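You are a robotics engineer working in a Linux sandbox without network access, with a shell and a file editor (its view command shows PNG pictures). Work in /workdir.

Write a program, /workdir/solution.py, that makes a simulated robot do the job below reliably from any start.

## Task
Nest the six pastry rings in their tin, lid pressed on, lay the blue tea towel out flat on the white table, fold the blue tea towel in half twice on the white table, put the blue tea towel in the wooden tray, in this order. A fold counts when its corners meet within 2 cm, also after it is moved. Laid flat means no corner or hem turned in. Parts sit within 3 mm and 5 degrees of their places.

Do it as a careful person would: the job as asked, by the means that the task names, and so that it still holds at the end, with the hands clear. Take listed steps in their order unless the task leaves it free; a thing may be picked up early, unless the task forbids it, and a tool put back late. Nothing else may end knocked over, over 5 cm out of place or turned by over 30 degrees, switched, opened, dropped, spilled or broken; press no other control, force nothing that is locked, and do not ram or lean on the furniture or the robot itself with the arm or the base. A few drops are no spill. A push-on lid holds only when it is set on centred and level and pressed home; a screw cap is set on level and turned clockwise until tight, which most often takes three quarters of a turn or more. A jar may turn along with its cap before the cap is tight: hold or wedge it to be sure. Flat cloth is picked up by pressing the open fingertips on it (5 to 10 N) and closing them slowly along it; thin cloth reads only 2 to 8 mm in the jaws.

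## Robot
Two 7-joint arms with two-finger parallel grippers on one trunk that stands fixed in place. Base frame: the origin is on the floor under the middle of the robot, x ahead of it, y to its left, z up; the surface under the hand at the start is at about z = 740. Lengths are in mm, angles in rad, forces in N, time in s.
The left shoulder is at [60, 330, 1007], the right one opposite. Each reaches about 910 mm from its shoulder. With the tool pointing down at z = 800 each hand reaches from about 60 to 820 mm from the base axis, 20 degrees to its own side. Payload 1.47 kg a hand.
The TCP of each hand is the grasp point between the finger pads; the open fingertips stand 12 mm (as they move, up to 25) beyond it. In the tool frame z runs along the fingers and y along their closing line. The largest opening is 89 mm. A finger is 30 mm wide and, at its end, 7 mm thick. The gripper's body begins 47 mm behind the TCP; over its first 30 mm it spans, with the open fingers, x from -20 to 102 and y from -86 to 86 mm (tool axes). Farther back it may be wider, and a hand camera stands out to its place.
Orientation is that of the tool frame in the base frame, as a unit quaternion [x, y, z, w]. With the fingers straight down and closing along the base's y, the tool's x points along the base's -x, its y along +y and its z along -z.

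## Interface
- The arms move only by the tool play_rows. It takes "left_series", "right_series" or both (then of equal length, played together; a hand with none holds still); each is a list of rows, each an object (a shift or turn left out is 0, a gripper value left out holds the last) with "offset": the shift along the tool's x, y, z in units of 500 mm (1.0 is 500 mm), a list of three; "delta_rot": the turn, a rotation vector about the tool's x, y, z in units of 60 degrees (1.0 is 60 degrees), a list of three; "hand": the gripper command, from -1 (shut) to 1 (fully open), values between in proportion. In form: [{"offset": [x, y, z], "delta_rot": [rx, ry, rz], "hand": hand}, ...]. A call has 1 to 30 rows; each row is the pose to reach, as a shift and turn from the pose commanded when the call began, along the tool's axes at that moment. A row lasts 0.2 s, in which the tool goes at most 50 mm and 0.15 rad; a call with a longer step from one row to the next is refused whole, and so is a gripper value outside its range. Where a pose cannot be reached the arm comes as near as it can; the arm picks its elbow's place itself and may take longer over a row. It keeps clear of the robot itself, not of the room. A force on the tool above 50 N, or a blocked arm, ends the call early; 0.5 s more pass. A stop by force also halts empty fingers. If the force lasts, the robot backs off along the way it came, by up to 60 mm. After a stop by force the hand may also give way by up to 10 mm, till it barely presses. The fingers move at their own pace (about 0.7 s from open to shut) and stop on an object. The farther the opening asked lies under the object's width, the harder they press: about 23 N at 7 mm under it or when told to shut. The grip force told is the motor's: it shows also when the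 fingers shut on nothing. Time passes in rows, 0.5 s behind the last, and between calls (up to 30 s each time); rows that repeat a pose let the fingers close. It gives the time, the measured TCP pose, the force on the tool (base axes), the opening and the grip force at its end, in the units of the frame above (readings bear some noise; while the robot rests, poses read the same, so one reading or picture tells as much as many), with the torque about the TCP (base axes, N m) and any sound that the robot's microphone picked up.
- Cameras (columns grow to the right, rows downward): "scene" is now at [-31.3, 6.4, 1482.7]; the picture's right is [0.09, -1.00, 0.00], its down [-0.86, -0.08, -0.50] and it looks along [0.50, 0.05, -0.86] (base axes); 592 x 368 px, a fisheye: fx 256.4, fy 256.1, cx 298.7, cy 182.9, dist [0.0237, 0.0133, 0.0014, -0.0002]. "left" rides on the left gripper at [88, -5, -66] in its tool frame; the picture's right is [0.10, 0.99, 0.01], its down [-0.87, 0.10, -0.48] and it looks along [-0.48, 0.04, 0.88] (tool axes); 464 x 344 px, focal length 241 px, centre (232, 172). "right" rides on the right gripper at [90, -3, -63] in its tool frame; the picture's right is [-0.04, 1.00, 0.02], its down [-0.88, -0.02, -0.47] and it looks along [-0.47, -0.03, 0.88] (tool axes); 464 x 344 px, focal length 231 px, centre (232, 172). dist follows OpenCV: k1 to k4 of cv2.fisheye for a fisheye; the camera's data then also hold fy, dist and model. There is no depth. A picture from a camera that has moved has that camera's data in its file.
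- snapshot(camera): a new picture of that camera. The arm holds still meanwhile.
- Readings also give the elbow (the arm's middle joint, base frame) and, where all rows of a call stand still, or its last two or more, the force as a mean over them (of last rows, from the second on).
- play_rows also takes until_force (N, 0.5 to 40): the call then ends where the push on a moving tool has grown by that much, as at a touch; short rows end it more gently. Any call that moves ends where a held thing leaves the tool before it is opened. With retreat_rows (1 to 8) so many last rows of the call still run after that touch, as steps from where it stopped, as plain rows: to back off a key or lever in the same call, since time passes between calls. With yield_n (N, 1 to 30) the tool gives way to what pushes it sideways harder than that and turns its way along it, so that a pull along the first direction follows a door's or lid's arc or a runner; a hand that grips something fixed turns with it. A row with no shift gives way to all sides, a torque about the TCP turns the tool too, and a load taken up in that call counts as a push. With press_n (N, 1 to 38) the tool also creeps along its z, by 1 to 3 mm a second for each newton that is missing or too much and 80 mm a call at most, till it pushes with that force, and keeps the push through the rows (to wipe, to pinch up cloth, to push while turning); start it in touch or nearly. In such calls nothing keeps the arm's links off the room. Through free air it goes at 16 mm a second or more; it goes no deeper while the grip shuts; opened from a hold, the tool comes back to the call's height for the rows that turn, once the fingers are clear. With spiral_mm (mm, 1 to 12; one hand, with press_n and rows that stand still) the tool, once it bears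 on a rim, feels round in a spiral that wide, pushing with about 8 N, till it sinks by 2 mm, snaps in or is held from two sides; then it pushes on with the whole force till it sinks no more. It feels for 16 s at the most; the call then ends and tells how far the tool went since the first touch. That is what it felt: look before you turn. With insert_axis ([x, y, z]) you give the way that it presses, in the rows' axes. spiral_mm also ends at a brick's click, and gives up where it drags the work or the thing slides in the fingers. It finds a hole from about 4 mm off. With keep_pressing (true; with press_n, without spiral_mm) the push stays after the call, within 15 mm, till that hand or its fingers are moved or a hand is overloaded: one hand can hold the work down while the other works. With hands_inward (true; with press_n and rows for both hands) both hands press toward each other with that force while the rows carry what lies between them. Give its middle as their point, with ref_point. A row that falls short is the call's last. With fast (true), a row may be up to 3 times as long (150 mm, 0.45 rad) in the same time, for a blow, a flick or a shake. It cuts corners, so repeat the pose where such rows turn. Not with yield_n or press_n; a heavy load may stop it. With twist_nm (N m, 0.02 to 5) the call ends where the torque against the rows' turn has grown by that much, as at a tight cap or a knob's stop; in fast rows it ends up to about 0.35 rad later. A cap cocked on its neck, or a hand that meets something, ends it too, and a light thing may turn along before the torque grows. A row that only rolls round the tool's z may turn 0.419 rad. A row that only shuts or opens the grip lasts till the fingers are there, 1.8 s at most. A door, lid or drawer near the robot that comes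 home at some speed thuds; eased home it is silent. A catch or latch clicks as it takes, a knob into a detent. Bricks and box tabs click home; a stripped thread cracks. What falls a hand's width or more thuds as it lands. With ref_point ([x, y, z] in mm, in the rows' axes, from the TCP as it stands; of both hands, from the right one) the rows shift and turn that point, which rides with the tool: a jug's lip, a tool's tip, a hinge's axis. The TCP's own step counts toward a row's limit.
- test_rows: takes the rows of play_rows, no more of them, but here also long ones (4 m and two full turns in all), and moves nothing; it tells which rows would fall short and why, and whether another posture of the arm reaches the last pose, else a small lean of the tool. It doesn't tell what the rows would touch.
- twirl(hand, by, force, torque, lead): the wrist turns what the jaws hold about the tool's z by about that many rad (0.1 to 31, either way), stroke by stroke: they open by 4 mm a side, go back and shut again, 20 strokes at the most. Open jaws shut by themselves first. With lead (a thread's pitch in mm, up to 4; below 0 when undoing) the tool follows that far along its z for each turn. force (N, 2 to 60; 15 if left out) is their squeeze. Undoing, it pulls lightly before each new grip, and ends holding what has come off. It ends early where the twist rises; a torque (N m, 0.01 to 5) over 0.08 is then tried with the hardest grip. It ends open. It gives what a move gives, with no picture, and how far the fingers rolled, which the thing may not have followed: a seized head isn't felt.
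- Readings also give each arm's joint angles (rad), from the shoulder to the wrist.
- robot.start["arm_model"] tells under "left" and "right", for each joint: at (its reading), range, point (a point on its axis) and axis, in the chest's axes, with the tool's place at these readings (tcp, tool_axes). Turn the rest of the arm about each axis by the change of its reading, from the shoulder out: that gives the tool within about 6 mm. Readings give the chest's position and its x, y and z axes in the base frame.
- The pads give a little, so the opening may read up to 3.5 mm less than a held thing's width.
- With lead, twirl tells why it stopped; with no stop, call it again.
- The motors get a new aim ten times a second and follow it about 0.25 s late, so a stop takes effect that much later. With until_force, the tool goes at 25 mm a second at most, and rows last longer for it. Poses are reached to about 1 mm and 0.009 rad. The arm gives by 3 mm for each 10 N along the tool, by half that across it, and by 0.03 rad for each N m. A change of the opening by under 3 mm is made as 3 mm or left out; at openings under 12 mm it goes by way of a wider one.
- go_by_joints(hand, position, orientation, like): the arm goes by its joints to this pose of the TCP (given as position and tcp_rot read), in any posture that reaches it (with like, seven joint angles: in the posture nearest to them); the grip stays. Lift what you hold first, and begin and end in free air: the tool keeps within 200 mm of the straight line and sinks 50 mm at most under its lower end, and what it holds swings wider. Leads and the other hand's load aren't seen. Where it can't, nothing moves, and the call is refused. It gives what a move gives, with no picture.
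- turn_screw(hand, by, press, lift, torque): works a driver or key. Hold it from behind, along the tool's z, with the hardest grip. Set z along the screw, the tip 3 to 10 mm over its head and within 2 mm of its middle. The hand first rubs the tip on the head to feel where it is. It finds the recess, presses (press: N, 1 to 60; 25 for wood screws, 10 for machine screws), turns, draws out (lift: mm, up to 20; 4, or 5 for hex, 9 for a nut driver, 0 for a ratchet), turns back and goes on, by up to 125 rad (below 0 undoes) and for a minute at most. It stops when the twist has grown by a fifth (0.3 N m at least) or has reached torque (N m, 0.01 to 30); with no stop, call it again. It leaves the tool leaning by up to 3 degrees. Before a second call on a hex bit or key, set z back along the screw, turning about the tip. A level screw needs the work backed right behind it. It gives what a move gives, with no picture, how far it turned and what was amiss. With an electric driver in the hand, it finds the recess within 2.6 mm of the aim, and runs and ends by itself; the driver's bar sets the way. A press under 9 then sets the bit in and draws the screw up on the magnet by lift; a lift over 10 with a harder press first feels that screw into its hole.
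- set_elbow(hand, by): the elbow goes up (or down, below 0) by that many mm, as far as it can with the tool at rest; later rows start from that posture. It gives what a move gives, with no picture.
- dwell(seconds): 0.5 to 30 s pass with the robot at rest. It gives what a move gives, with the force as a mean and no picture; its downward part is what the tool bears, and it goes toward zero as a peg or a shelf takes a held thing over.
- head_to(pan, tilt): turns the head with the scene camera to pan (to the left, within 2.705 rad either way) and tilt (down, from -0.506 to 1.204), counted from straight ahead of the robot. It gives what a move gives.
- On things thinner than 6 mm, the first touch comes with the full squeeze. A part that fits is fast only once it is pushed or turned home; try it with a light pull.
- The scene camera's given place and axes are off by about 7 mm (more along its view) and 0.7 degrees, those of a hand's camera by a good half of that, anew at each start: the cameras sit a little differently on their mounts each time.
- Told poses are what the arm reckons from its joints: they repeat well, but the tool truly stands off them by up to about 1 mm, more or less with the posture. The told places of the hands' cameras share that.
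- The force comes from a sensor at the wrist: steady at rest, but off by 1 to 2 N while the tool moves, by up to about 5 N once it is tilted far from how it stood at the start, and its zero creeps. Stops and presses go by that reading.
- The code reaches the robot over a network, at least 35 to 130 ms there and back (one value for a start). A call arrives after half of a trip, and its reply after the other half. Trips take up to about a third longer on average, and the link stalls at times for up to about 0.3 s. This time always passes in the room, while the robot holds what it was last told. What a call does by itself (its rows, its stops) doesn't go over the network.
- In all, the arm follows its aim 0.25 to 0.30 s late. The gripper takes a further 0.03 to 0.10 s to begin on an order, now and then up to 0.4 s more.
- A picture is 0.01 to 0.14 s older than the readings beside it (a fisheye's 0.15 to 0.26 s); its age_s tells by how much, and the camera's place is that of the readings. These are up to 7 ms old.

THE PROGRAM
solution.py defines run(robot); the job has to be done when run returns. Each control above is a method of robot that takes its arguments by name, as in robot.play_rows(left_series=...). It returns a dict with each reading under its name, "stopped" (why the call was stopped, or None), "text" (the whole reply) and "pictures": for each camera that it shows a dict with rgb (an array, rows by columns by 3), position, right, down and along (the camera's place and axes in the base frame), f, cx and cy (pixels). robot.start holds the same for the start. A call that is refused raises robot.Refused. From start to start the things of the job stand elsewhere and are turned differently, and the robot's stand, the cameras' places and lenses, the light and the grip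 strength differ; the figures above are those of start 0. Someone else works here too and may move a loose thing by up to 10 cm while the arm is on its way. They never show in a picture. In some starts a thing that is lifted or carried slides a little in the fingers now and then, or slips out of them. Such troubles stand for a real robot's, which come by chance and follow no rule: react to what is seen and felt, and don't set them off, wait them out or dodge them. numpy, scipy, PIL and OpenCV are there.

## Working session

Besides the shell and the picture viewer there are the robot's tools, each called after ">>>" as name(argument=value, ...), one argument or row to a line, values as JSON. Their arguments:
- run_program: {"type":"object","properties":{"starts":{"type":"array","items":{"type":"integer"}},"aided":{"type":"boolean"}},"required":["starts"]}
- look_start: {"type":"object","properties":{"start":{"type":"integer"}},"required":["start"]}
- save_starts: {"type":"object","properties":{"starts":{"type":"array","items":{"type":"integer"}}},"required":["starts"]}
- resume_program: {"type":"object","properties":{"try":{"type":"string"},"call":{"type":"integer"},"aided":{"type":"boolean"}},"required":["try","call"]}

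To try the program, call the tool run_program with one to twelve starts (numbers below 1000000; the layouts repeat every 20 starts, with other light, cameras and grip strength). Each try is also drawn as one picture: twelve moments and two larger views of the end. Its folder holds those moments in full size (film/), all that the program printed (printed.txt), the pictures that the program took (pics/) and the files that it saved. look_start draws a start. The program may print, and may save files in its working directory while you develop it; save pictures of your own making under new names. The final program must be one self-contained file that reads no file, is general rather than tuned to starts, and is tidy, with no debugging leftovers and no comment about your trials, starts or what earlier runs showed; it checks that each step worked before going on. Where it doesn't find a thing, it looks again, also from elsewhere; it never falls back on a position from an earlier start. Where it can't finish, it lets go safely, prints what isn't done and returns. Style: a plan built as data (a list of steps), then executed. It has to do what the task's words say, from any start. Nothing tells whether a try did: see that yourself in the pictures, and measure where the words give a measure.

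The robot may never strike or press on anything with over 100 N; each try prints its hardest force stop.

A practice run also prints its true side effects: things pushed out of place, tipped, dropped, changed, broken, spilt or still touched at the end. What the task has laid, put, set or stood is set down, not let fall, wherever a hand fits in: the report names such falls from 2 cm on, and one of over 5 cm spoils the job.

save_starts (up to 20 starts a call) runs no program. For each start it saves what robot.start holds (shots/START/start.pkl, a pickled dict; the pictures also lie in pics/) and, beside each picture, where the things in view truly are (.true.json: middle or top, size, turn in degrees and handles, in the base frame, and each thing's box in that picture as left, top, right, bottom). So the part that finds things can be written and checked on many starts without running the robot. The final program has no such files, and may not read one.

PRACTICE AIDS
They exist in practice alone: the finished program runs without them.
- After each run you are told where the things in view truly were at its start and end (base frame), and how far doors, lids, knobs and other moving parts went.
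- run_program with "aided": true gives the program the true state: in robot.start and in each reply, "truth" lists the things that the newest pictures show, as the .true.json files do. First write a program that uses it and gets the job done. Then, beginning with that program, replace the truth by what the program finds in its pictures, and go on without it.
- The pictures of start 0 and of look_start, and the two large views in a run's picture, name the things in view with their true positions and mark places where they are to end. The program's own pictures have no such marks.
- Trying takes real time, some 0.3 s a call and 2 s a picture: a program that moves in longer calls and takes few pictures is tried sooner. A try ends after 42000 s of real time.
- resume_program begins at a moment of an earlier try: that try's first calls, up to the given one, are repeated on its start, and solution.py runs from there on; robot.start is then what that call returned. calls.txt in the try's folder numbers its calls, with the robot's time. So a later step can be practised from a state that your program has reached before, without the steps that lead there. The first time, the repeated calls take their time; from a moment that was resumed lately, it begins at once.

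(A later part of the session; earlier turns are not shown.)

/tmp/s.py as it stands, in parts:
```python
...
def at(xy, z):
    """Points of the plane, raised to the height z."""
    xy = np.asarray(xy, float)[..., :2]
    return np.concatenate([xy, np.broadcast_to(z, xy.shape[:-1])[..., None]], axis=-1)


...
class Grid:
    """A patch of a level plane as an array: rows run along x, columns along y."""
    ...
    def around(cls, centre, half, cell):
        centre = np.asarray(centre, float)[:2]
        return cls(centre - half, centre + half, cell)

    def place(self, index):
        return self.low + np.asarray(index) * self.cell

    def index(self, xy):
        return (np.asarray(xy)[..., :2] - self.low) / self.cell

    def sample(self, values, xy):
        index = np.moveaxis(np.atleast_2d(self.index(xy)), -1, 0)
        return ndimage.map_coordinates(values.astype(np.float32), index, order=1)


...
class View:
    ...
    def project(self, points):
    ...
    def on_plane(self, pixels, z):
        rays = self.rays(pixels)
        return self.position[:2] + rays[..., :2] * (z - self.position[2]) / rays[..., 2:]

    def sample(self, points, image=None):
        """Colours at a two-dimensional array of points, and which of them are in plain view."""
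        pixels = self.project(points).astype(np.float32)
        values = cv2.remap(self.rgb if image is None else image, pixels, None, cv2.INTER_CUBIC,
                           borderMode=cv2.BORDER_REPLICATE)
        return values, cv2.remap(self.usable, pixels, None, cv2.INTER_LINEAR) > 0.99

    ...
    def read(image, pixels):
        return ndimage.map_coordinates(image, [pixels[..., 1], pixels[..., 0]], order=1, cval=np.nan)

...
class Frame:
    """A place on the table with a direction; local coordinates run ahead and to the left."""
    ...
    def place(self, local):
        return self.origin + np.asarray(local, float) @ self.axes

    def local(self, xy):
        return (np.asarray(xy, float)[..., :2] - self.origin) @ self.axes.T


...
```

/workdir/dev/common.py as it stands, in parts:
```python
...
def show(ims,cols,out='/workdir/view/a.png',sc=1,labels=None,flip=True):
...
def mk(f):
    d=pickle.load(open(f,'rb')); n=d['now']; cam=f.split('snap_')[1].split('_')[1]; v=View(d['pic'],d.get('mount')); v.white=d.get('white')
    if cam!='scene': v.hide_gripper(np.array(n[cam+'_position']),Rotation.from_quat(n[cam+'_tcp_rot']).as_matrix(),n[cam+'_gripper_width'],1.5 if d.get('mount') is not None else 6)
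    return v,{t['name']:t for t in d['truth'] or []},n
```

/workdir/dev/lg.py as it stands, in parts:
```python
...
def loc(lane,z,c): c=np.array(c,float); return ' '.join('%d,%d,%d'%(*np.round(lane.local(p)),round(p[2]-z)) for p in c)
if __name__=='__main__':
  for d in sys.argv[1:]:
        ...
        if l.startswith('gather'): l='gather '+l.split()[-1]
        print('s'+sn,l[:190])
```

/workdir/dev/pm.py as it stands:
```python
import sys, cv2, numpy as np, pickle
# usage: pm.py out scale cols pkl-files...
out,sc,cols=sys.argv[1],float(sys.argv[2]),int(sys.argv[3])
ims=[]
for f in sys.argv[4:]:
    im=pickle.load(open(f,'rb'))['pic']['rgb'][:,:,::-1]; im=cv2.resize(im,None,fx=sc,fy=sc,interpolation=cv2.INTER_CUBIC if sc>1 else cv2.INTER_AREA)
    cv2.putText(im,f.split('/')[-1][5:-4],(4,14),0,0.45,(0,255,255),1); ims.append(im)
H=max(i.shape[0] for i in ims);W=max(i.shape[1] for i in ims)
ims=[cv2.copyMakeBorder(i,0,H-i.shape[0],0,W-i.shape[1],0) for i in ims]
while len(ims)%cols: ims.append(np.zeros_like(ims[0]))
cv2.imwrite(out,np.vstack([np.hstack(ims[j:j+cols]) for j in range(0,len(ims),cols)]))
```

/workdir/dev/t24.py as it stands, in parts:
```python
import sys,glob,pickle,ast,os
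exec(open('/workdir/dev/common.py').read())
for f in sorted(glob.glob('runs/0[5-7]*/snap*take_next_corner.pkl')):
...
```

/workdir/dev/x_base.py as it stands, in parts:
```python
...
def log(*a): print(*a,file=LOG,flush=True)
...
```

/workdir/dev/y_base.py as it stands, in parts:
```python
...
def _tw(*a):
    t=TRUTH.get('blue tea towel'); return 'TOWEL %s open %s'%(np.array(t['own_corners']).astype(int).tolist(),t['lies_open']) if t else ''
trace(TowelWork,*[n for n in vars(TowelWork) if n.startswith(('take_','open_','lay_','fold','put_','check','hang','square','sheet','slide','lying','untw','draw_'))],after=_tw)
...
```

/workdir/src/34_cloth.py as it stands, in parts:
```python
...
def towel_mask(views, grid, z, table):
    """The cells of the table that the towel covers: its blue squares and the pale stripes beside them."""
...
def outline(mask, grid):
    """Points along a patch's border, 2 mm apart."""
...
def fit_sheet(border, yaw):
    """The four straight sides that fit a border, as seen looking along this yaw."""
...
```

```bash
cd /workdir; python3 dev/lg.py runs/075_start52 runs/075_start65 | cut -c1-175
```

```text
== runs/075_start52
s42 STEP lay the towel out flat call 160 min 4
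s45 scoop {R:(333,-108 to179 a2.64)},0,52,0) (88.90,4)
s48 scoop {L:(46,-4 to-94 a1.86)},2,52,0) (2.20,4)
s48 take_lowest_corner L) -> 320 
s51 scoop {R:(199,-51 to117 a1.45)},2,52,0) (1.40,2.20)
s51 take_lowest_corner R) -> 514 
s51 stretch 480) -> 464.95 (1.40,2.20)
s52 open_tips .) -> ((243,110 to-35 a2.34),(144,-162 to16 a1.63)) 
s52 lay_loose_corners 514) -> R T 423,157,3 445,62,10 353,-246,138 136,-146,0 open 0.51
s53 open_tips .) -> ((136,-145 to11 a1.59)) 
s54 scoop {L:(134,-148 to10 a1.59)},1,52,0) (2.90,2.20)
s54 take_next_corner L) -> True 
s54 stretch 265) -> 237.70 (2.90,2.50)
s56 hanging_width (.) -> 278.82 
s56 stretch 265) -> 264.93 (2.90,2.20)
s58 hanging_width (.) -> 325.76 
s58 untwist R) -> (264.93,(1.20,3)) 
s60 scoop {L:(272,172 to-138 a1.64),R:(262,-154 to126 a1.64)},1,44) (2.20,2.20)
s60 take_corners .),1) -> True T 247,139,29 235,-125,21 187,-146,2 164,149,22 open 0.5
s60 stretch 300) -> 280.32 (2.20,2.20)
s63 T lay_flat 504,157,16 491,-157,0 28,-154,5 42,179,0 open 0.99 top 760.0 sides [313,463,332,462]
s65 fit_sheet 26,-153 495,-161 503,160 42,183 sides[468,321,461,335] flaw12.5) T 504,157,16 491,-157,0 28,-154,5 42,179,0 open 0.99
s65 draw_back (.) T 491,159,0 473,-163,0 6,-153,4 19,180,0 open 1.0
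s67 fit_sheet 6,-148 474,-166 487,163 19,184 sides[469,329,468,333] flaw7.9) T 491,159,0 473,-163,0 6,-153,4 19,180,0 open 1.0
s67 press {L:(18,184 to-52 a1.57),R:(474,-165 to128 a1.57)}) (0,0)
s67 press {L:(486,162 to-142 a1.57),R:(5,-148 to38 a1.57)}) (0,0)
s69 fit_sheet 7,-149 474,-166 489,162 20,184 sides[467,327,468,333] flaw7.3) T 495,158,0 476,-165,0 7,-153,4 21,180,0 open 1.0
s69 square_up (.) T 495,158,0 476,-165,0 7,-153,4 21,180,0 open 1.0
s71 fit_sheet 6,-149 473,-166 488,162 20,184 sides[467,327,468,333] flaw7.6) T 495,158,0 476,-165,0 7,-153,4 21,180,0 open 1.0
s71 STEP fold the towel in half call 266 min 20
s73 fit_sheet 6,-149 473,-166 488,162 20,184 sides[467,327,468,333] flaw7.4) T 495,158,0 476,-165,0 7,-153,4 21,180,0 open 1.0
s73 gather (2.50,2.90)
s75 fit_sheet 88,-164 321,-167 325,165 94,171 sides[232,331,232,335] flaw6.9) T 98,170,0 93,-160,8 93,-167,11 95,165,1 open 0.52
s75 STEP fold the towel in half again call 280 min 23
s77 fit_sheet 88,-164 321,-167 325,165 94,171 sides[232,331,231,335] flaw6.9) T 98,170,0 93,-160,8 93,-167,11 95,165,1 open 0.52
s79 fit_sheet 1,-175 210,-177 212,159 0,156 sides[209,335,211,331] flaw7.8) T -15,156,-11 -20,-170,-3 -21,-178,0 -18,150,-11 open 0.52
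s79 STUCK stopped in row 5 (R hand): the force on the tool changed by as much as was asked; the commanded pose now lies on the row's line,as far along as the tool got
s81 fit_sheet 0,-175 210,-177 213,158 0,156 sides[209,334,212,331] flaw7.4) T -15,156,-11 -20,-170,-3 -21,-178,0 -18,150,-11 open 0.52
s81 STEP fold the towel in half again call 299 min 24
s83 fit_sheet 0,-176 210,-177 213,157 1,156 sides[209,333,212,332] flaw7.4) T -15,156,-11 -20,-170,-3 -21,-178,0 -18,150,-11 open 0.52
s83 clasp R,[350.2,14.6],[-0.1,-1.0],-3.23) (88.90,2.90)
s83 scoop {L:(213,157 to-140 a1.57)},1.50,46,1.50) (2.50,2.90)
s85 lying_end (.) -> F(82,-141 -3.1) T 326,-86,160 99,-141,2 101,-148,0 327,-83,163 open 0.37
s85 press {R:(81,-141 to37 a1.57)}) (69.80,0)
s87 fit_sheet 72,-151 241,-163 255,75 86,91 sides[169,238,169,241] flaw8.1) T 78,-151,6 72,-139,1 74,-144,0 77,-150,8 open 0.26
s87 STEP put the towel in the tray call 328 min 27
s91 fit_sheet 73,-150 242,-163 255,75 86,91 sides[169,238,169,241] flaw7.9) T 78,-151,6 72,-139,1 74,-144,0 77,-150,8 open 0.26
s91 scoop {R:(248,-43 to172 a3.14)},1,56,4) (88.90,6.50)
s92 fit_sheet 139,-411 362,-452 402,-291 175,-237 sides[226,166,232,177] flaw6.6) T 170,-255,10 187,-239,8 175,-238,6 172,-256,12 open 0.25
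s92 STEP clear the hands call 346 min 30
== runs/075_start65
s43 STEP lay the towel out flat call 169 min 5
s46 scoop {R:(125,-95 to-3 a1.06)},0,52,0) (88.80,2.40)
s49 scoop {L:(91,72 to-96 a0.61)},2,52,0) (1.90,1.90)
s49 take_lowest_corner L) -> 562 
s49 stretch 480) -> 480.07 (1.90,1.90)
s50 open_tips .) -> ((221,-120 to-1 a2.14),(147,82 to-14 a1.64)) 
s50 lay_loose_corners 562) -> L T 346,225,138 145,96,5 293,-231,0 225,-91,1 open 0.46
s51 open_tips .) -> ((215,-100 to8 a1.64),(146,97 to-7 a1.63)) 
s52 scoop {R:(143,99 to-8 a1.62)},1,52,0) (1.90,2.90)
s52 take_next_corner R) -> True 
s52 stretch 265) -> 242.51 (1.90,2.90)
s54 hanging_width (.) -> 268.29 
s54 stretch 265) -> 265.42 (1.90,2.90)
s56 hanging_width (.) -> 328.59 
s56 untwist L) -> (265.42,(3,1.20)) 
s58 scoop {L:(302,132 to-141 a1.63),R:(290,-191 to128 a1.61)},1,44) (2.40,2.40)
s58 take_corners .),1) -> True T 108,152,6 128,-158,18 272,-156,28 272,110,17 open 0.52
s58 stretch 300) -> 264.69 (2.40,2.40)
s61 T lay_flat 33,151,0 46,-176,9 511,-165,2 494,154,0 open 0.99 top 756.0 sides [327,465,320,461]
s63 fit_sheet 45,-179 514,-162 502,158 30,154 sides[469,320,472,333] flaw13.0) T 33,151,0 46,-176,9 511,-165,2 494,154,0 open 0.99
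s63 draw_back (.) T 10,150,0 24,-177,9 492,-165,4 476,157,0 open 1.0
s65 fit_sheet 25,-180 494,-164 482,162 7,151 sides[468,326,475,331] flaw11.6) T 10,150,0 24,-177,9 492,-165,4 476,157,0 open 1.0
s65 press {L:(6,151 to-47 a1.57),R:(493,-163 to133 a1.57)}) (0,0)
s65 press {L:(481,162 to-138 a1.57),R:(25,-179 to43 a1.57)}) (0,0)
s67 fit_sheet 26,-180 493,-165 484,160 9,153 sides[468,325,475,333] flaw9.3) T 13,152,0 24,-177,9 496,-166,1 485,158,0 open 1.0
s67 square_up (.) T 13,152,0 24,-177,9 496,-166,1 485,158,0 open 1.0
s69 fit_sheet 25,-180 493,-164 484,161 9,153 sides[468,325,474,333] flaw9.5) T 13,152,0 24,-177,9 496,-166,1 485,158,0 open 1.0
s69 STEP fold the towel in half call 262 min 16
s71 fit_sheet 25,-180 494,-164 484,160 9,153 sides[469,325,474,333] flaw9.8) T 13,152,0 24,-177,9 496,-166,1 485,158,0 open 1.0
s71 gather (2.40,2.40)
s73 fit_sheet 92,-162 324,-163 329,166 96,176 sides[232,329,233,337] flaw9.7) T 99,173,4 94,-154,12 91,-165,6 99,169,3 open 0.51
s73 STEP fold the towel in half again call 276 min 18
s75 fit_sheet 91,-162 323,-164 330,166 97,176 sides[233,329,234,337] flaw10.3) T 99,173,4 94,-154,12 91,-165,6 99,169,3 open 0.51
s77 fit_sheet 0,-178 210,-177 210,156 1,157 sides[209,332,209,334] flaw17.5) T -21,154,-6 -23,-171,5 -20,-181,-10 -21,150,-8 open 0.5
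s77 STUCK stopped in row 5 (R hand): the force on the tool changed by as much as was asked; the commanded pose now lies on the row's line,as far along as the tool got
   #290 right (row 2: the arm would meet the other arm; short by 15.0 mm and 0.0 rad)
   #291 right (row 1: the arm would meet the other arm; short by 14.0 mm and 0.0 rad)
s77 STUCK an arm did not get to its place
s79 fit_sheet 1,-179 210,-177 210,156 1,157 sides[209,332,209,336] flaw17.4) T -21,154,-6 -23,-171,5 -20,-181,-10 -21,150,-8 open 0.5
s79 STUCK the towel does not lie squarely folded
s81 fit_sheet 0,-178 211,-175 210,156 1,157 sides[210,331,210,334] flaw20.0) T -21,154,-6 -23,-171,5 -20,-181,-10 -21,150,-8 open 0.5
s81 STUCK the towel does not lie flat
s81 STEP lay the towel out flat call 297 min 19
s84 scoop {R:(212,-179 to131 a1.56)},0,52,0) (88.80,3.20)
s87 scoop {L:(190,46 to-124 a0.81)},2,52,0) (4.50,3.20)
s87 take_lowest_corner L) -> 380 
s90 scoop {R:(72,-29 to56 a1.56)},2,52,0) (4,4)
s90 take_lowest_corner R) -> 332 
s93 scoop {L:(167,10 to-117 a2.05)},2,52,0) (4,4)
s93 take_lowest_corner L) -> 360 
s96 scoop {R:(119,-67 to88 a0.53)},2,52,0) (3.50,2.40)
s96 take_lowest_corner R) -> 454 
s96 stretch 439) -> 398.65 (3.50,2.40)
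s97 open_tips .) -> ((175,50 to-11 a1.67)) 
s97 lay_loose_corners 454) -> L T 385,203,107 186,69,12 328,-208,0 228,-2,23 open 0.29
s98 open_tips .) -> ((178,70 to-7 a1.77)) 
s99 scoop {R:(175,73 to-8 a1.73)},1,52,0) (3.50,2.90)
s99 take_next_corner R) -> True 
s102 scoop {L:(180,49 to-92 a1.48)},2,52,0) (3.20,2.90)
s102 take_lowest_corner L) -> 534 
s102 stretch 480) -> 461.27 (3.20,2.90)
s103 open_tips .) -> ((257,85 to-19 a2.64),(171,-85 to-0 a1.73)) 
s103 lay_loose_corners 534) -> R T 166,-75,0 352,-249,137 261,85,3 344,174,0 open 0.45
s104 open_tips .) -> ((168,-74 to-7 a1.68)) 
s105 scoop {L:(165,-75 to-8 a1.67)},1,52,0) (1.90,2.90)
s105 take_next_corner L) -> True 
s105 stretch 265) -> 265.11 (1.90,2.90)
s107 hanging_width (.) -> 318.59 
s107 untwist R) -> (265.11,(1.20,0.70)) 
s109 scoop {L:(296,142 to-142 a1.82),R:(295,-170 to130 a1.64)},1,44) (2.40,1.90)
s109 take_corners .),1) -> True T 109,156,9 95,-154,13 259,-150,30 271,116,17 open 0.54
s109 stretch 300) -> 276.09 (2.40,1.90)
s112 T lay_flat 46,173,0 50,-152,10 517,-159,3 503,153,0 open 0.98 top 762.0 sides [325,466,312,457]
s114 fit_sheet 45,-159 520,-154 511,166 42,177 sides[475,320,468,334] flaw22.2) T 46,173,0 50,-152,10 517,-159,3 503,153,0 open 0.98
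s114 draw_back (.) T 22,173,0 29,-154,10 496,-158,3 487,157,0 open 0.99
s116 fit_sheet 23,-159 498,-155 492,171 20,175 sides[474,325,471,334] flaw20.0) T 22,173,0 29,-154,10 496,-158,3 487,157,0 open 0.99
s116 press {L:(19,175 to-49 a1.57),R:(498,-154 to132 a1.57)}) (0,0)
s116 press {L:(491,170 to-139 a1.57),R:(23,-158 to41 a1.57)}) (0,0)
s118 fit_sheet 33,-153 505,-151 505,177 31,182 sides[471,327,473,334] flaw12.3) T 35,180,0 34,-151,6 504,-155,3 504,166,0 open 1.0
s118 press {L:(31,181 to-49 a1.57),R:(504,-150 to131 a1.57)}) (0,0)
s118 press {L:(504,176 to-140 a1.57),R:(32,-153 to41 a1.57)}) (0,0)
s120 fit_sheet 45,-143 517,-142 519,185 45,191 sides[472,326,473,334] flaw11.2) T 48,190,0 46,-143,7 517,-146,3 519,177,0 open 1.0
s120 press {L:(45,190 to-50 a1.57),R:(516,-141 to131 a1.57)}) (0,0)
s120 press {L:(519,185 to-140 a1.57),R:(44,-143 to41 a1.57)}) (0,0)
s120 square_up (.) T 73,207,0 71,-126,8 542,-129,3 544,194,0 open 1.0
s122 fit_sheet 69,-126 543,-125 543,202 70,209 sides[474,327,472,334] flaw10.1) T 73,207,0 71,-126,8 542,-129,3 544,194,0 open 1.0
s122 STEP fold the towel in half call 481 min 46
s124 fit_sheet 70,-126 542,-125 543,202 70,208 sides[472,327,473,334] flaw10.7) T 73,207,0 71,-126,8 542,-129,3 544,194,0 open 1.0
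s124 gather (2.40,2.40)
   #488 left (row 7: the arm is stretched; short by 6.0 mm and 0.0 rad)
   #489 left (row 1: the arm is stretched; short by 30.0 mm and 0.0 rad)
s124 STUCK an arm did not get to its place
s126 fit_sheet 253,-169 438,-165 462,162 255,170 sides[185,327,207,339] flaw12.4) T 288,165,2 285,-165,0 306,-159,0 299,149,7 open 0.42
s126 STUCK the towel does not lie flat
```

```bash
cd /workdir && sed -i "s/^        print('s'+sn,l\[:190\])/        if l.startswith(('press','square_up','stretch','open_tips','take_next_corner')) and not VERB: continue\n        print('s'+sn,l[:190])/; s/^if __name__/import os; VERB=os.environ.get('V')\nif __name__/" dev/lg.py; python3 dev/lg.py runs/075_start50 runs/075_start61 | cut -c1-165
```

```text
== runs/075_start50
s50 STEP lay the towel out flat call 207 min 6
s53 scoop {R:(206,-164 to14 a1.03)},0,52,0) (88.80,2)
s56 scoop {L:(109,73 to-70 a1.27)},2,52,0) (2.80,2)
s56 take_lowest_corner L) -> 562 
s57 lay_loose_corners 562) -> L T 332,218,123 176,123,0 313,-179,21 405,27,0 open 0.33
s59 scoop {R:(175,126 to-19 a1.62)},1,52,0) (2.80,2.40)
s61 hanging_width (.) -> 193.24 
s63 hanging_width (.) -> 247.65 
s63 untwist L) -> (239.67,(3,1.20)) 
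s65 take_corners .),1) -> False T 121,87,37 118,-124,31 291,-170,0 275,33,2 open 0.44
s65 STUCK the towel's far corners do not lie open
s65 STEP lay the towel out flat call 265 min 15
s68 scoop {R:(35,-174 to40 a1.52)},0,52,0) (88.80,3.20)
s71 scoop {L:(87,19 to-104 a2.53)},2,52,0) (3.20,3.20)
s71 take_lowest_corner L) -> 388 
s74 scoop {R:(128,-17 to81 a2.37)},2,52,0) (2.80,10.40)
s74 take_lowest_corner R) -> 344 
s77 scoop {L:(157,0 to-120 a2.20)},2,52,0) (5.60,3.60)
s77 take_lowest_corner L) -> 344 
   #321 left (row 17: the arm would meet the other arm; short by 13.0 mm and 0.07 rad)
   #322 left (row 1: the arm would meet the other arm; short by 16.0 mm and 0.07 rad)
s77 STUCK an arm did not get to its place
s77 STEP lay the towel out flat call 328 min 26
s80 scoop {L:(237,72 to-96 a2.03)},0,52,0) (3.20,88.40)
s83 scoop {R:(198,-50 to89 a1.92)},2,52,0) (3.20,3.20)
s83 take_lowest_corner R) -> 356 
s86 scoop {L:(193,21 to-104 a1.50)},2,52,0) (2,3.20)
s86 take_lowest_corner L) -> 500 
s87 lay_loose_corners 500) -> L T 368,-154,20 310,-45,10 349,227,130 176,77,0 open 0.39
s89 scoop {R:(164,85 to-8 a1.78)},1,52,0) (2,2)
s91 hanging_width (.) -> 265.29 
s93 hanging_width (.) -> 320.41 
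s93 untwist L) -> (264.39,(3,1.20)) 
s95 scoop {L:(280,136 to-142 a1.86),R:(285,-176 to126 a1.65)},1,44) (2.40,1.60)
s95 take_corners .),1) -> True T 258,-148,22 253,111,15 76,136,5 124,-151,17 open 0.52
s98 T lay_flat 509,-148,4 478,145,0 54,211,0 38,-113,0 open 0.99 top 762.0 sides [294,429,323,471]
s100 fit_sheet 36,-119 504,-144 518,180 51,212 sides[468,323,467,330] flaw25.7) T 509,-148,4 478,145,0 54,211,0 38,-113,0 open 0.99
s100 draw_back (.) T 486,-147,4 459,146,0 31,213,0 16,-112,0 open 0.99
s102 fit_sheet 14,-116 481,-143 496,182 29,212 sides[467,324,468,328] flaw27.0) T 486,-147,4 459,146,0 31,213,0 16,-112,0 open 0.99
s104 fit_sheet 39,-105 505,-123 518,202 51,227 sides[466,325,467,332] flaw25.2) T 510,-128,4 477,165,0 54,228,0 40,-100,0 open 0.99
s106 fit_sheet 39,-106 507,-124 516,201 49,228 sides[468,324,468,334] flaw25.2) T 511,-128,4 475,164,1 54,229,0 38,-101,0 open 0.99
s108 fit_sheet 37,-105 507,-124 517,200 50,228 sides[470,324,468,333] flaw25.0) T 511,-128,4 475,164,1 55,228,0 38,-102,0 open 0.99
s108 STUCK the towel does not lie flat
== runs/075_start61
s41 STEP lay the towel out flat call 141 min 4
s44 scoop {R:(157,-83 to13 a1.34)},0,52,0) (88.70,2.30)
s47 scoop {L:(154,66 to-124 a1.45)},2,52,0) (2,2.30)
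s47 take_lowest_corner L) -> 562 
s48 lay_loose_corners 562) -> L T 355,222,143 135,97,1 338,-184,59 197,-127,2 open 0.5
s50 scoop {R:(134,100 to-15 a1.60)},1,52,0) (2,2.30)
s52 hanging_width (.) -> 271.29 
s54 hanging_width (.) -> 300.94 
s54 untwist L) -> (264.63,(3,1.20)) 
s56 take_corners .),1) -> False T 122,145,41 125,-125,21 297,-219,1 322,102,1 open 0.58
s56 STUCK the towel's far corners do not lie open
s56 STEP lay the towel out flat call 198 min 12
s59 scoop {R:(45,-201 to39 a1.53)},0,52,0) (88.70,3.20)
s62 scoop {L:(156,84 to-124 a1.58)},2,52,0) (2,3.20)
s62 take_lowest_corner L) -> 360 
s65 scoop {R:(210,-38 to120 a1.62)},2,52,0) (2,4.10)
s65 take_lowest_corner R) -> 558 
s66 lay_loose_corners 558) -> L T 300,-156,1 317,-214,7 160,43,6 351,209,135 open 0.44
s68 scoop {R:(158,46 to-6 a1.62)},1,52,0) (2,1.70)
s70 hanging_width (.) -> 297.82 
s72 hanging_width (.) -> 250.18 
s72 untwist L) -> (264.26,(0.70,1.20)) 
s74 scoop {L:(325,179 to-138 a1.55),R:(331,-145 to130 a1.66)},1,44) (2,2.30)
s74 take_corners .),1) -> True T 297,151,23 303,-118,40 104,-152,9 120,154,17 open 0.55
s77 T lay_flat 511,150,14 498,-158,20 44,-168,4 49,156,13 open 0.99 top 760.0 sides [307,454,324,462]
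s79 fit_sheet 44,-167 506,-167 517,156 43,161 sides[463,323,474,328] flaw15.1) T 511,150,14 498,-158,20 44,-168,4 49,156,13 open 0.99
s79 draw_back (.) T 493,151,13 477,-156,22 22,-166,4 28,156,13 open 1.0
s81 fit_sheet 23,-166 488,-171 497,158 22,162 sides[465,328,475,327] flaw11.2) T 493,151,13 477,-156,22 22,-166,4 28,156,13 open 1.0
s83 fit_sheet 23,-166 490,-170 496,158 23,162 sides[467,328,473,328] flaw10.3) T 494,155,8 490,-169,14 22,-166,4 28,156,13 open 1.0
s85 fit_sheet 24,-167 493,-170 497,157 24,161 sides[468,326,472,328] flaw9.8) T 495,155,8 492,-169,14 24,-168,4 29,156,13 open 1.0
s87 fit_sheet 24,-167 493,-170 496,158 23,161 sides[468,327,472,328] flaw10.2) T 495,155,8 492,-169,14 24,-168,4 29,156,13 open 1.0
s87 STEP fold the towel in half call 315 min 29
s89 fit_sheet 24,-168 493,-170 496,157 24,162 sides[469,326,472,329] flaw10.2) T 495,155,8 492,-169,14 24,-168,4 29,156,13 open 1.0
s89 gather (2.30,2.30)
s91 fit_sheet 89,-167 320,-167 325,163 87,167 sides[230,329,236,334] flaw8.7) T 92,164,1 92,-167,1 93,-165,16 96,160,15 open 0.5
s91 STEP fold the towel in half again call 329 min 31
s93 fit_sheet 89,-167 321,-167 325,163 87,168 sides[231,329,236,334] flaw8.2) T 92,164,1 92,-167,1 93,-165,16 96,160,15 open 0.5
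s95 fit_sheet 0,-173 219,-172 211,159 1,155 sides[218,332,210,328] flaw9.1) T -17,151,-11 -10,-175,-7 -14,-173,8 -23,146,6 open 0.51
s97 fit_sheet 0,-174 209,-175 207,157 1,154 sides[208,332,206,328] flaw8.9) T -18,150,-17 -14,-174,-16 -23,-174,0 -28,146,-2 open 0.49
   #347 right (row 5: the arm would meet the other arm; short by 4.0 mm and 0.035 rad)
   #348 right (row 1: the arm would meet the other arm; short by 15.0 mm and 0.035 rad)
s97 STUCK an arm did not get to its place
s99 fit_sheet 0,-174 210,-175 207,157 1,153 sides[209,331,205,327] flaw9.4) T -18,150,-17 -14,-174,-16 -23,-174,0 -28,146,-2 open 0.49
s99 STEP fold the towel in half again call 354 min 32
s101 fit_sheet 0,-174 210,-175 207,158 1,154 sides[209,332,205,328] flaw9.9) T -18,150,-17 -14,-174,-16 -23,-174,0 -28,146,-2 open 0.49
s101 clasp R,[200.3,137.2],[-0.1,-1.0],-3.22) (88.70,2.90)
s101 scoop {L:(206,157 to-139 a1.57)},1.50,46,1.50) (6.40,2.90)
s103 lying_end (.) -> F(74,-149 -6.1) T 325,-95,158 95,-143,12 104,-154,1 326,-79,153 open 0.4
   #376 left (row 1: the arm can't take that pose from this posture; short by 5.0 mm and 0.01
s105 fit_sheet 62,-154 233,-170 256,66 86,84 sides[171,236,170,239] flaw9.3) T 68,-153,3 63,-141,5 72,-153,1 79,-144,19 open 0.26
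s105 STEP put the towel in the tray call 384 min 36
s109 fit_sheet 63,-154 233,-170 256,65 86,85 sides[171,236,171,239] flaw8.9) T 68,-153,3 63,-141,5 72,-153,1 79,-144,19 open 0.26
s109 scoop {R:(244,-52 to170 a3.14)},1,56,4) (88.70,12.50)
s110 fit_sheet 130,-428 356,-414 361,-244 119,-249 sides[227,169,241,180] flaw11.1) T 125,-260,14 135,-249,15 128,-251,7 134,-285,24 open 0.25
s110 STEP clear the hands call 403 min 38
```

```bash
cd /workdir && python3 dev/lg.py runs/075_start51 runs/075_start55 | cut -c1-165; python3 dev/lg.py runs/075_start48 | cut -c1-165 | grep -v STEP
```

```text
== runs/075_start51
s121 STEP lay the towel out flat call 295 min 7
s124 scoop {R:(152,-169 to30 a1.32)},0,52,0) (88.70,2.90)
s127 scoop {L:(170,39 to-93 a1.03)},2,52,0) (2.30,2.90)
s127 take_lowest_corner L) -> 464 
s128 lay_loose_corners 464) -> L T 342,208,128 130,98,-1 359,-241,6 398,-106,2 open 0.45
s130 scoop {R:(129,103 to-7 a1.58)},1,52,0) (2.30,2.30)
s132 hanging_width (.) -> 259.65 
s134 hanging_width (.) -> 298.24 
s134 untwist L) -> (256.67,(3,1.20)) 
s136 take_corners .),1) -> False T 130,149,36 123,-129,33 284,-180,-1 270,146,15 open 0.52
s136 STUCK the towel's far corners do not lie open
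s136 STEP lay the towel out flat call 354 min 17
s139 scoop {R:(285,-172 to141 a1.61)},0,52,0) (88.70,2)
s142 scoop {L:(143,71 to-78 a1.58)},2,52,0) (1.60,2)
s142 take_lowest_corner L) -> 500 
s143 lay_loose_corners 500) -> L T 344,222,128 326,165,70 312,-178,54 316,50,2 open 0.31
s147 scoop {R:(109,-65 to79 a1.19)},2,52,0) (1.60,2)
s147 take_lowest_corner R) -> 562 
s148 lay_loose_corners 562) -> R T 310,142,47 287,47,-1 344,-252,151 164,-131,-1 open 0.39
s150 scoop {L:(162,-132 to13 a1.60)},1,52,0) (2,2)
s152 hanging_width (.) -> 247.65 
s154 hanging_width (.) -> 287.59 
s154 untwist R) -> (246.05,(1.20,3)) 
s156 take_corners .),1) -> False T 276,176,12 287,-151,1 84,-165,6 74,123,1 open 0.54
s156 STUCK the towel's far corners do not lie open
s156 STEP lay the towel out flat call 436 min 30
s159 scoop {R:(35,-155 to45 a1.76)},0,52,0) (88.70,2.30)
s162 scoop {L:(119,37 to-82 a1.49)},2,52,0) (2.90,2.30)
s162 take_lowest_corner L) -> 382 
s165 scoop {R:(189,-37 to119 a1.40)},2,52,0) (2.90,3.60)
s165 take_lowest_corner R) -> 372 
s168 scoop {L:(139,67 to-83 a1.80)},2,52,0) (2.90,3.60)
s168 take_lowest_corner L) -> 404 
s171 scoop {R:(178,-81 to93 a0.74)},2,52,0) (2.90,11.50)
s171 take_lowest_corner R) -> 450 
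s174 scoop {L:(159,2 to-74 a1.66)},2,52,0) (2,12.10)
s174 take_lowest_corner L) -> 454 
s175 lay_loose_corners 454) -> L T 364,99,39 320,-126,16 298,8,-1 353,207,138 open 0.39
s177 scoop {R:(207,69 to3 a1.95)},1,52,0) (2,2.90)
s179 hanging_width (.) -> 254 
s181 hanging_width (.) -> 326.06 
s181 untwist L) -> (235.36,(3,1.20)) 
s183 take_corners .),1) -> False T 158,-79,0 173,-162,-1 110,140,-1 137,125,2 open 0.36
s183 STUCK the towel's far corners do not lie open
== runs/075_start55
s65 STEP lay the towel out flat call 188 min 5
s69 scoop {R:(187,-173 to29 a1.49)},0,52,3.50) (88.30,1.90)
s72 scoop {L:(176,122 to-90 a0.76)},2,52,0) (2.40,1.90)
s72 take_lowest_corner L) -> 496 
s73 lay_loose_corners 496) -> L T 345,224,126 170,111,0 346,-153,24 238,-78,4 open 0.4
   #224 right (row 2: the arm would meet the other arm; short by 12.0 mm and 0.122 rad)
   #225 right (row 1: the arm would meet the other arm; short by 14.0 mm and 0.105 rad)
s74 STUCK an arm did not get to its place
s74 STEP lay the towel out flat call 232 min 11
s77 scoop {L:(128,63 to-35 a1.15)},0,52,0) (5.10,88.80)
s80 scoop {R:(237,-49 to87 a1.47)},2,52,0) (5.10,2.70)
s80 take_lowest_corner R) -> 320 
s83 scoop {L:(150,63 to-60 a0.88)},2,52,0) (2.70,2.70)
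s83 take_lowest_corner L) -> 408 
s86 scoop {R:(192,-71 to83 a1.47)},2,52,0) (2.70,1.90)
s86 take_lowest_corner R) -> 510 
s87 lay_loose_corners 510) -> R T 344,-255,129 153,-110,0 375,228,10 220,67,12 open 0.52
s89 scoop {L:(154,-112 to7 a1.65)},1,52,0) (2.70,1.90)
s91 hanging_width (.) -> 245.47 
s93 hanging_width (.) -> 303.53 
s93 untwist R) -> (256.80,(1.20,3)) 
s95 scoop {L:(289,180 to-128 a1.65),R:(296,-147 to142 a1.56)},1,44) (1.90,2.40)
s95 take_corners .),1) -> True T 136,-159,3 144,155,5 266,151,32 267,-119,20 open 0.54
s98 T lay_flat 32,-150,0 54,171,0 514,156,13 497,-152,0 open 0.98 top 747.0 sides [322,460,308,464]
s100 fit_sheet 39,-152 498,-162 517,157 45,178 sides[459,319,472,329] flaw16.2) T 32,-150,0 54,171,0 514,156,13 497,-152,0 open 0.98
s100 draw_back (.) T 10,-149,0 31,177,0 495,159,10 479,-156,0 open 1.0
s102 fit_sheet 17,-149 477,-164 498,161 27,179 sides[460,325,472,328] flaw12.3) T 10,-149,0 31,177,0 495,159,10 479,-156,0 open 1.0
s104 fit_sheet 19,-151 478,-162 498,160 26,180 sides[459,323,472,330] flaw11.5) T 12,-150,0 29,180,1 496,162,6 484,-162,0 open 1.0
s106 fit_sheet 16,-151 479,-164 498,161 26,179 sides[462,324,472,330] flaw12.1) T 12,-151,0 26,179,1 496,162,6 484,-162,0 open 1.0
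s108 fit_sheet 23,-152 479,-165 498,160 26,180 sides[456,325,472,330] flaw11.1) T 13,-151,0 27,180,1 496,163,6 485,-162,0 open 1.0
s108 STEP fold the towel in half call 377 min 32
s110 fit_sheet 23,-152 479,-164 498,160 26,180 sides[456,324,472,330] flaw11.3) T 13,-151,0 27,180,1 496,163,6 485,-162,0 open 1.0
s110 gather (2.40,2.40)
s112 fit_sheet 99,-170 322,-164 324,164 90,167 sides[223,328,233,337] flaw11.1) T 92,-168,5 91,165,2 93,171,0 90,-162,5 open 0.51
s112 STEP fold the towel in half again call 391 min 33
s114 fit_sheet 96,-170 322,-164 324,164 91,167 sides[226,328,233,337] flaw10.6) T 92,-168,5 91,165,2 93,171,0 90,-162,5 open 0.51
s116 fit_sheet 1,-178 205,-177 210,155 1,159 sides[203,332,209,336] flaw5.1) T -20,-176,-13 -23,156,-5 -11,162,-15 -23,-167,-15 open 0.5
s116 clasp R,[209.7,137.7],[0.1,-1.0],-3.05) (88.80,3.20)
s116 scoop {L:(209,154 to-131 a1.57)},1.50,46,1.50) (8.10,3.20)
s118 lying_end (.) -> F(81,-143 0.6) T 94,-149,0 326,-91,163 325,-95,161 95,-145,2 open 0.4
s120 fit_sheet 73,-146 237,-147 240,84 79,83 sides[163,231,160,228] flaw12.4) T 75,-148,0 77,-145,6 72,-147,4 74,-144,1 open 0.27
s120 STEP put the towel in the tray call 426 min 37
s124 fit_sheet 80,-144 235,-151 240,85 78,83 sides[155,235,162,228] flaw6.3) T 75,-148,0 77,-145,6 72,-147,4 74,-144,1 open 0.27
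s124 scoop {R:(237,-33 to-176 a3.14)},1,56,4) (88.80,3.20)
s125 fit_sheet 202,-488 419,-393 365,-235 148,-310 sides[237,166,229,185] flaw12.5) T 151,-316,6 152,-327,13 151,-327,9 155,-324,8 open 0.25
s125 STUCK the towel does not lie folded in the tray
s127 fit_sheet 170,-376 294,-387 257,-276 154,-312 sides[124,116,110,65] flaw8.1) T 151,-316,6 152,-327,13 151,-327,9 155,-324,8 open 0.25
s127 STUCK the towel does not lie squarely folded
s129 fit_sheet 168,-376 324,-390 286,-265 155,-312 sides[156,130,138,65] flaw8.5) T 151,-316,6 152,-327,13 151,-327,9 155,-324,8 open 0.25
s129 STUCK the towel does not lie squarely folded
s131 fit_sheet 165,-375 415,-398 371,-235 157,-309 sides[251,169,225,67] flaw9.5) T 151,-316,6 152,-327,13 151,-327,9 155,-324,8 open 0.25
s131 STUCK the towel does not lie flat
== runs/075_start48
s43 scoop {R:(223,-81 to84 a2.36)},0,52,0) (88.80,1.90)
s46 scoop {L:(160,56 to-83 a1.50)},2,52,0) (1.90,1.90)
s46 take_lowest_corner L) -> 480 
s47 lay_loose_corners 480) -> L T 340,208,140 251,58,1 246,-201,1 371,-103,1 open 0.31
s49 scoop {R:(248,61 to-3 a1.57)},1,52,0) (1.90,2.40)
s51 hanging_width (.) -> 291.12 
s53 hanging_width (.) -> 307.65 
s53 untwist L) -> (242.51,(3,1.20)) 
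s55 scoop {L:(299,137 to-136 a1.61),R:(287,-191 to133 a1.58)},1,44) (2.40,1.90)
s55 take_corners .),1) -> True T 136,167,28 101,-130,3 259,-164,19 270,113,19 open 0.54
s58 T lay_flat 33,153,1 48,-172,1 513,-158,1 496,158,1 open 0.98 top 743.0 sides [325,465,316,463]
s60 fit_sheet 50,-174 516,-161 504,166 30,155 sides[465,326,473,330] flaw11.2) T 33,153,1 48,-172,1 513,-158,1 496,158,1 open 0.98
s60 draw_back (.) T 10,152,1 25,-175,1 494,-157,1 478,163,1 open 0.99
s62 fit_sheet 30,-176 496,-160 482,168 8,153 sides[467,328,472,329] flaw8.8) T 10,152,1 25,-175,1 494,-157,1 478,163,1 open 0.99
s64 fit_sheet 38,-170 506,-155 494,177 20,161 sides[467,332,474,331] flaw7.9) T 20,160,1 34,-171,1 504,-155,1 490,176,1 open 1.0
s66 fit_sheet 38,-171 506,-154 494,177 20,161 sides[467,332,474,332] flaw8.3) T 20,160,1 34,-171,1 504,-155,1 490,176,1 open 1.0
s68 fit_sheet 38,-170 506,-154 494,177 20,161 sides[468,331,474,332] flaw8.0) T 20,160,1 34,-171,1 504,-155,1 490,176,1 open 1.0
s68 gather (2.40,2.40)
s70 fit_sheet 92,-166 324,-168 326,166 88,169 sides[232,333,236,335] flaw7.6) T 91,167,6 91,-163,2 92,-169,1 91,164,5 open 0.52
s72 fit_sheet 90,-166 324,-168 326,166 90,169 sides[232,334,236,335] flaw6.3) T 91,167,6 91,-163,2 92,-169,1 91,164,5 open 0.52
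s74 fit_sheet 0,-177 210,-178 210,157 0,156 sides[209,334,209,332] flaw3.8) T -25,155,-5 -17,-174,-13 -16,-180,-13 -25,150,-8 open 0.5
s74 clasp R,[203.0,68.8],[-0.0,-1.0],-3.14) (88.80,2.90)
s74 scoop {L:(210,157 to-135 a1.57)},1.50,46,1.50) (2.40,2.90)
s76 lying_end (.) -> F(90,-115 -0.1) T 326,-92,162 99,-116,8 88,-111,7 325,-100,156 open 0.38
s78 fit_sheet 78,-120 250,-123 252,117 78,112 sides[172,239,172,232] flaw11.6) T 83,-119,9 91,-118,1 81,-111,1 84,-121,8 open 0.26
s82 fit_sheet 78,-119 250,-125 250,117 78,113 sides[172,241,172,231] flaw11.3) T 83,-119,9 91,-118,1 81,-111,1 84,-121,8 open 0.26
s82 scoop {R:(251,-3 to-180 a3.14)},1,56,4) (88.30,7.90)
s83 fit_sheet 96,-441 328,-441 332,-267 92,-270 sides[232,174,241,171] flaw9.6) T 93,-274,16 104,-271,7 104,-271,8 93,-274,15 open 0.25
```

```bash
cd /workdir && python3 dev/pm.py view/a.png 1.0 3 runs/075_start61/snap_109* runs/075_start61/snap_110* runs/075_start61/snap_103*  runs/075_start52/snap_092* runs/075_start55/snap_125* runs/075_start48/snap_083*; for s in 65:290 50:321 61:347 55:224 52:292 65:284; do d=runs/075_start${s%:*}; n=${s#*:}; echo == $s; grep -B4 -A0 -E "^  #$n " $d/log.txt | grep -v "^<" | cut -c1-250; done
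```

```text
== 65:290
  #288 play 7  t=479 real 1.6    ('r', [356.1, 20.7, 783.8], [0.6, 0.6, -0.3], 88.3)
  #289 play 7 {'until_force': 5} t=480 real 1.5 l changed by as much as was asked; the commanded pose now lies on the    ('r', [356.6, 22.0, 773.5], [0.5, 0.2, 1.2], 88.8)
STUCK stopped in row 5 (right hand): the force on the tool changed by as much as was asked; the commanded pose now lies on the row's line, as far along as the tool got
  ! clearance 18 slack 91
  #290 play 18  t=481 real 0.9  REACH bow: [219.0, -222.0, 1234.0]
== 50:321
  #318 play 8  t=576 real 15.4    ('r', [571.2, -395.9, 813.3], [-2.4, 2.0, 0.7], 3.2)
  #319 play 1  t=578 real 10.2    ('r', [571.2, -395.7, 812.6], [-0.3, -1.2, -0.2], 50.4)
  #320 play 4  t=579 real 7.4    ('r', [572.1, -397.4, 953.7], [0.3, -0.4, -0.3], 50.4)
  #321 play 22  t=583 real 26.6  REACH _elbow: [72.0, 193.9, 1270.9]
== 61:347
  #345 play 19  t=639 real 4.4    ('l', [480.4, -37.2, 914.2], [0.4, 0.1, 0.1], 88.7) ('r', [189.9, -15.3, 912.4], [-0.5, 0.1, -0.4], 88.4)
  #346 play 6  t=642 real 2.9    ('l', [426.0, 123.8, 864.2], [0.5, 0.4, 0.0], 88.7) ('r', [194.2, 138.0, 865.6], [-0.5, 0.3, -0.4], 88.4)
  #347 play 7  t=644 real 1.3  REACH bow: [190.0, -155.0, 1209.0]
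== 55:224
  #222 play 24  t=326 real 21.2    ('r', [428.5, 39.5, 1008.9], [-0.1, -0.5, -0.3], 88.8)
  #223 snap 74 right
  #224 play 13  t=327 real 4.9  REACH bow: [141.2, -270.0, 1287.0]
== 52:292
  #290 play 19  t=510 real 3.6    ('l', [624.9, -163.6, 916.9], [0.4, -0.9, -0.6], 88.9) ('r', [340.9, -142.0, 917.5], [0.1, -0.6, 0.4], 88.9)
  #291 play 6  t=512 real 1.8    ('l', [579.2, -4.6, 868.9], [0.3, -1.4, -0.3], 88.9) ('r', [348.4, 15.2, 867.3], [0.2, -0.1, 0.2], 88.9)
  #292 play 7  t=514 real 1.3    ('r', [349.0, -4.1, 782.3], [0.4, -0.4, 0.5], 88.9)
== 65:284
  #281 play 20 {'press_n': 4.5} t=467 real 23.1    ('l', [432.2, 1.3, 770.0], [1.0, -0.7, 4.4], 40.0) ('r', [412.0, -265.6, 769.5], [1.9, -0.1, 5.1], 40.3)
  ! clearance 14 slack 210
  #282 play 2  t=468 real 4.3    ('l', [430.5, 2.6, 827.1], [-0.5, -0.4, -0.3], 40.0) ('r', [409.4, -265.3, 827.5], [0.3, -0.1, 0.0], 40.0)
  #283 play 5  t=470 real 1.2    ('l', [564.5, 0.5, 936.1], [-0.7, 0.0, 0.2], 88.8) ('r', [544.7, -265.8, 936.4], [0.5, -0.7, -0.5], 88.3)
  #284 snap 76 left
```

View /workdir/view/a.png

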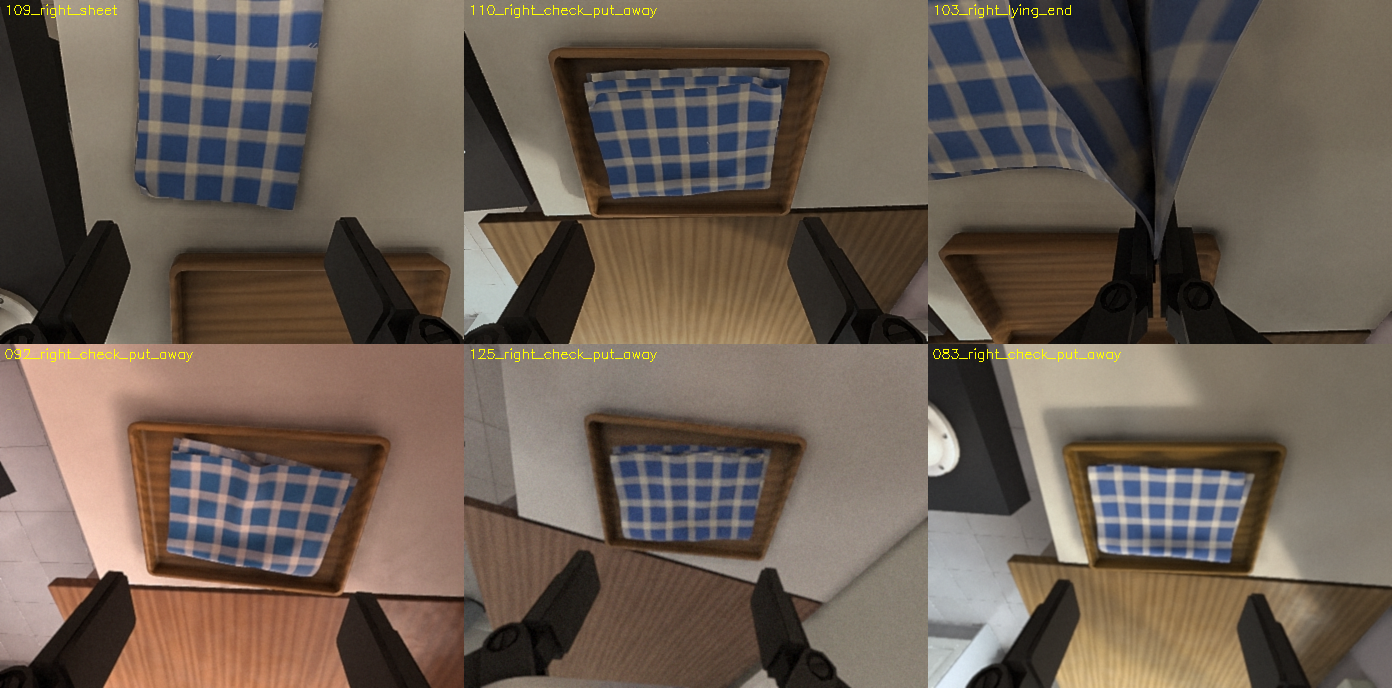

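```bash
cd /workdir && for r in 059 060 061 062 063 064 066; do d=$(ls -d runs/${r}_*|head -1); echo "-- $d $(grep -hE '^OP|^RISE' $d/solution.py | tr '\n' ' ') $(sed -n '/^def exp/,/^def run/p' $d/solution.py | grep -oE 'scoop\(.*\)|clasp\(.*\)' | cut -c1-50 | head -2 | tr '\n' ' ')"; grep -vE "^trail" $d/printed.txt | cut -c1-100 | head -6; done
```

```text
-- runs/059_start8 OPEN = 89.0  
clasp #23 s8 -26,113,38 -27,109,25 -19,118,40 -26,112,33 4.6
beforerelease #28 s9 99,-284,57 99,-288,44 106,-280,59 99,-286,51 4.6
release #30 s10 110,-282,53 104,-287,38 114,-273,51 107,-284,47 
press #36 s11 99,-260,17 95,-267,11 101,-250,6 97,-263,16 0.0
the towel does not lie folded in the tray
stuck #39 s13 99,-260,17 95,-267,11 101,-250,6 97,-263,16 
-- runs/060_start8 OPEN = 89.0  
up #3 s2 83,48,322 82,51,309 91,51,327 83,49,316 4.6
over #7 s4 299,-426,328 298,-423,315 306,-423,333 298,-425,322 4.6
-- runs/061_start8 OPEN = 89.0  scoop({'right':tip},2,60,4.0); rep('scooped',('rig 
scooped #10 s4 93,-108,13 96,-109,5 84,-104,1 97,-108,11 6.8
up #12 s5 85,-24,100 109,15,70 90,10,81 109,-15,87 6.5
over #16 s7 -7,-263,98 36,-282,69 29,-263,80 5,-284,85 6.5
open #28 s13 144,-250,20 125,-275,13 133,-252,6 137,-266,18 
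up #31 s15 144,-250,20 125,-275,13 133,-252,6 137,-266,18 
end #37 s16 144,-250,20 126,-275,13 133,-252,6 137,-266,18 
-- runs/062_start8 OPEN = 89.0  scoop({'right':tip},2,56,4.0); rep('scooped',('lef 
slid #11 s4 83,-31,14 82,-33,6 86,-20,1 83,-33,12 
scooped #15 s5 86,-17,16 82,-16,6 85,-3,1 84,-18,15 3.4
up #31 s13 102,-275,25 98,-260,11 100,-258,12 100,-277,25 
end #34 s14 102,-275,25 98,-260,11 100,-258,12 100,-277,25 
-- runs/063_start8 OPEN = 89.0  
end #32 s8 102,-283,19 104,-265,11 108,-260,11 102,-282,17 0.0
STUCK the towel does not lie folded in the tray
stuck #35 s10 102,-285,19 104,-267,11 108,-262,11 102,-284,17 
-- runs/064_start8 OPEN = 89.0 OP,RISE=38,4; PATH=((170,70,0.2),(70,75,0.2),(20,65,0.2),(-25,45,0.3),(-58,16,0.4))  scoop({'right':tip},2,OP,RISE); rep('scooped',('le 
slid #13 s5 78,-32,14 77,-34,6 81,-21,1 78,-34,12 
scooped #17 s6 75,-38,14 74,-37,6 77,-24,1 75,-40,12 6.1
[248. 185. 234. 178.]
end #33 s13 103,-268,21 106,-251,17 112,-246,32 105,-269,19 
-- runs/066_start45 OPEN = 89.0  
w #35 s8 509,156,5 504,-158,0 57,-204,7 37,126,0 0.0/0.0
w #47 s11 96,171,0 112,-145,10 93,-166,19 94,162,1 
w #80 s18 72,-142,1 88,-119,2 74,-141,0 71,-140,6 0.0
w #97 s23 128,-254,17 151,-259,10 127,-251,10 136,-257,22 
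w #100 s25 128,-254,17 151,-259,10 127,-251,10 136,-257,22 
```

```bash
cd /workdir && cat > dev/t25.py <<'E'
import ast,os
exec(open('/workdir/dev/common.py').read())
ims=[];lab=[]
for a in sys.argv[1:]:
    r,n=a.split(':'); d='runs/'+r.replace('_','_start'); f=glob.glob(d+'/snap_%03d*'%int(n))[0]
    s=ast.literal_eval([l for l in open(d+'/log.txt') if l.startswith('STATE')][0].split(' ',2)[2]); tab=Frame(np.array(s['table'][0]),s['table'][1]); z=s['z']
    v,T,_=mk(f); t=T['blue tea towel']; tray='check' in f or 'tray' in f; h=z+(15 if tray else 9)
    g=Grid.around(t['centre'],200,1.5); bd=outline(towel_mask([v],g,h,tab),g); sh=fit_sheet(bd,s['tray'][1]-np.pi/2 if tray else tab.yaw); F=sh.frame
    G=Grid((-105,-140),(105,140),0.6); im=v.sample(at(F.place(G.xy),h))[0].clip(0,255).astype(np.uint8).copy()
    for k,c in enumerate(np.array(t['own_corners'],float)):
        p=G.index(F.local(v.on_plane(v.project(c),h))); cv2.circle(im,(int(p[1]),int(p[0])),3,[(255,0,0),(0,255,0),(255,255,0),(255,0,255)][k],-1)
    ims.append(im); lab.append(a+' top %d'%(t['top_z']-z))
show(ims,int(os.environ.get('C',4)),labels=lab,sc=0.8)
E
python3 dev/t25.py 075_61:109 075_52:91 075_55:124 075_48:82 075_61:110 075_52:92 075_55:125 075_48:83
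```

```text
(no output)
```

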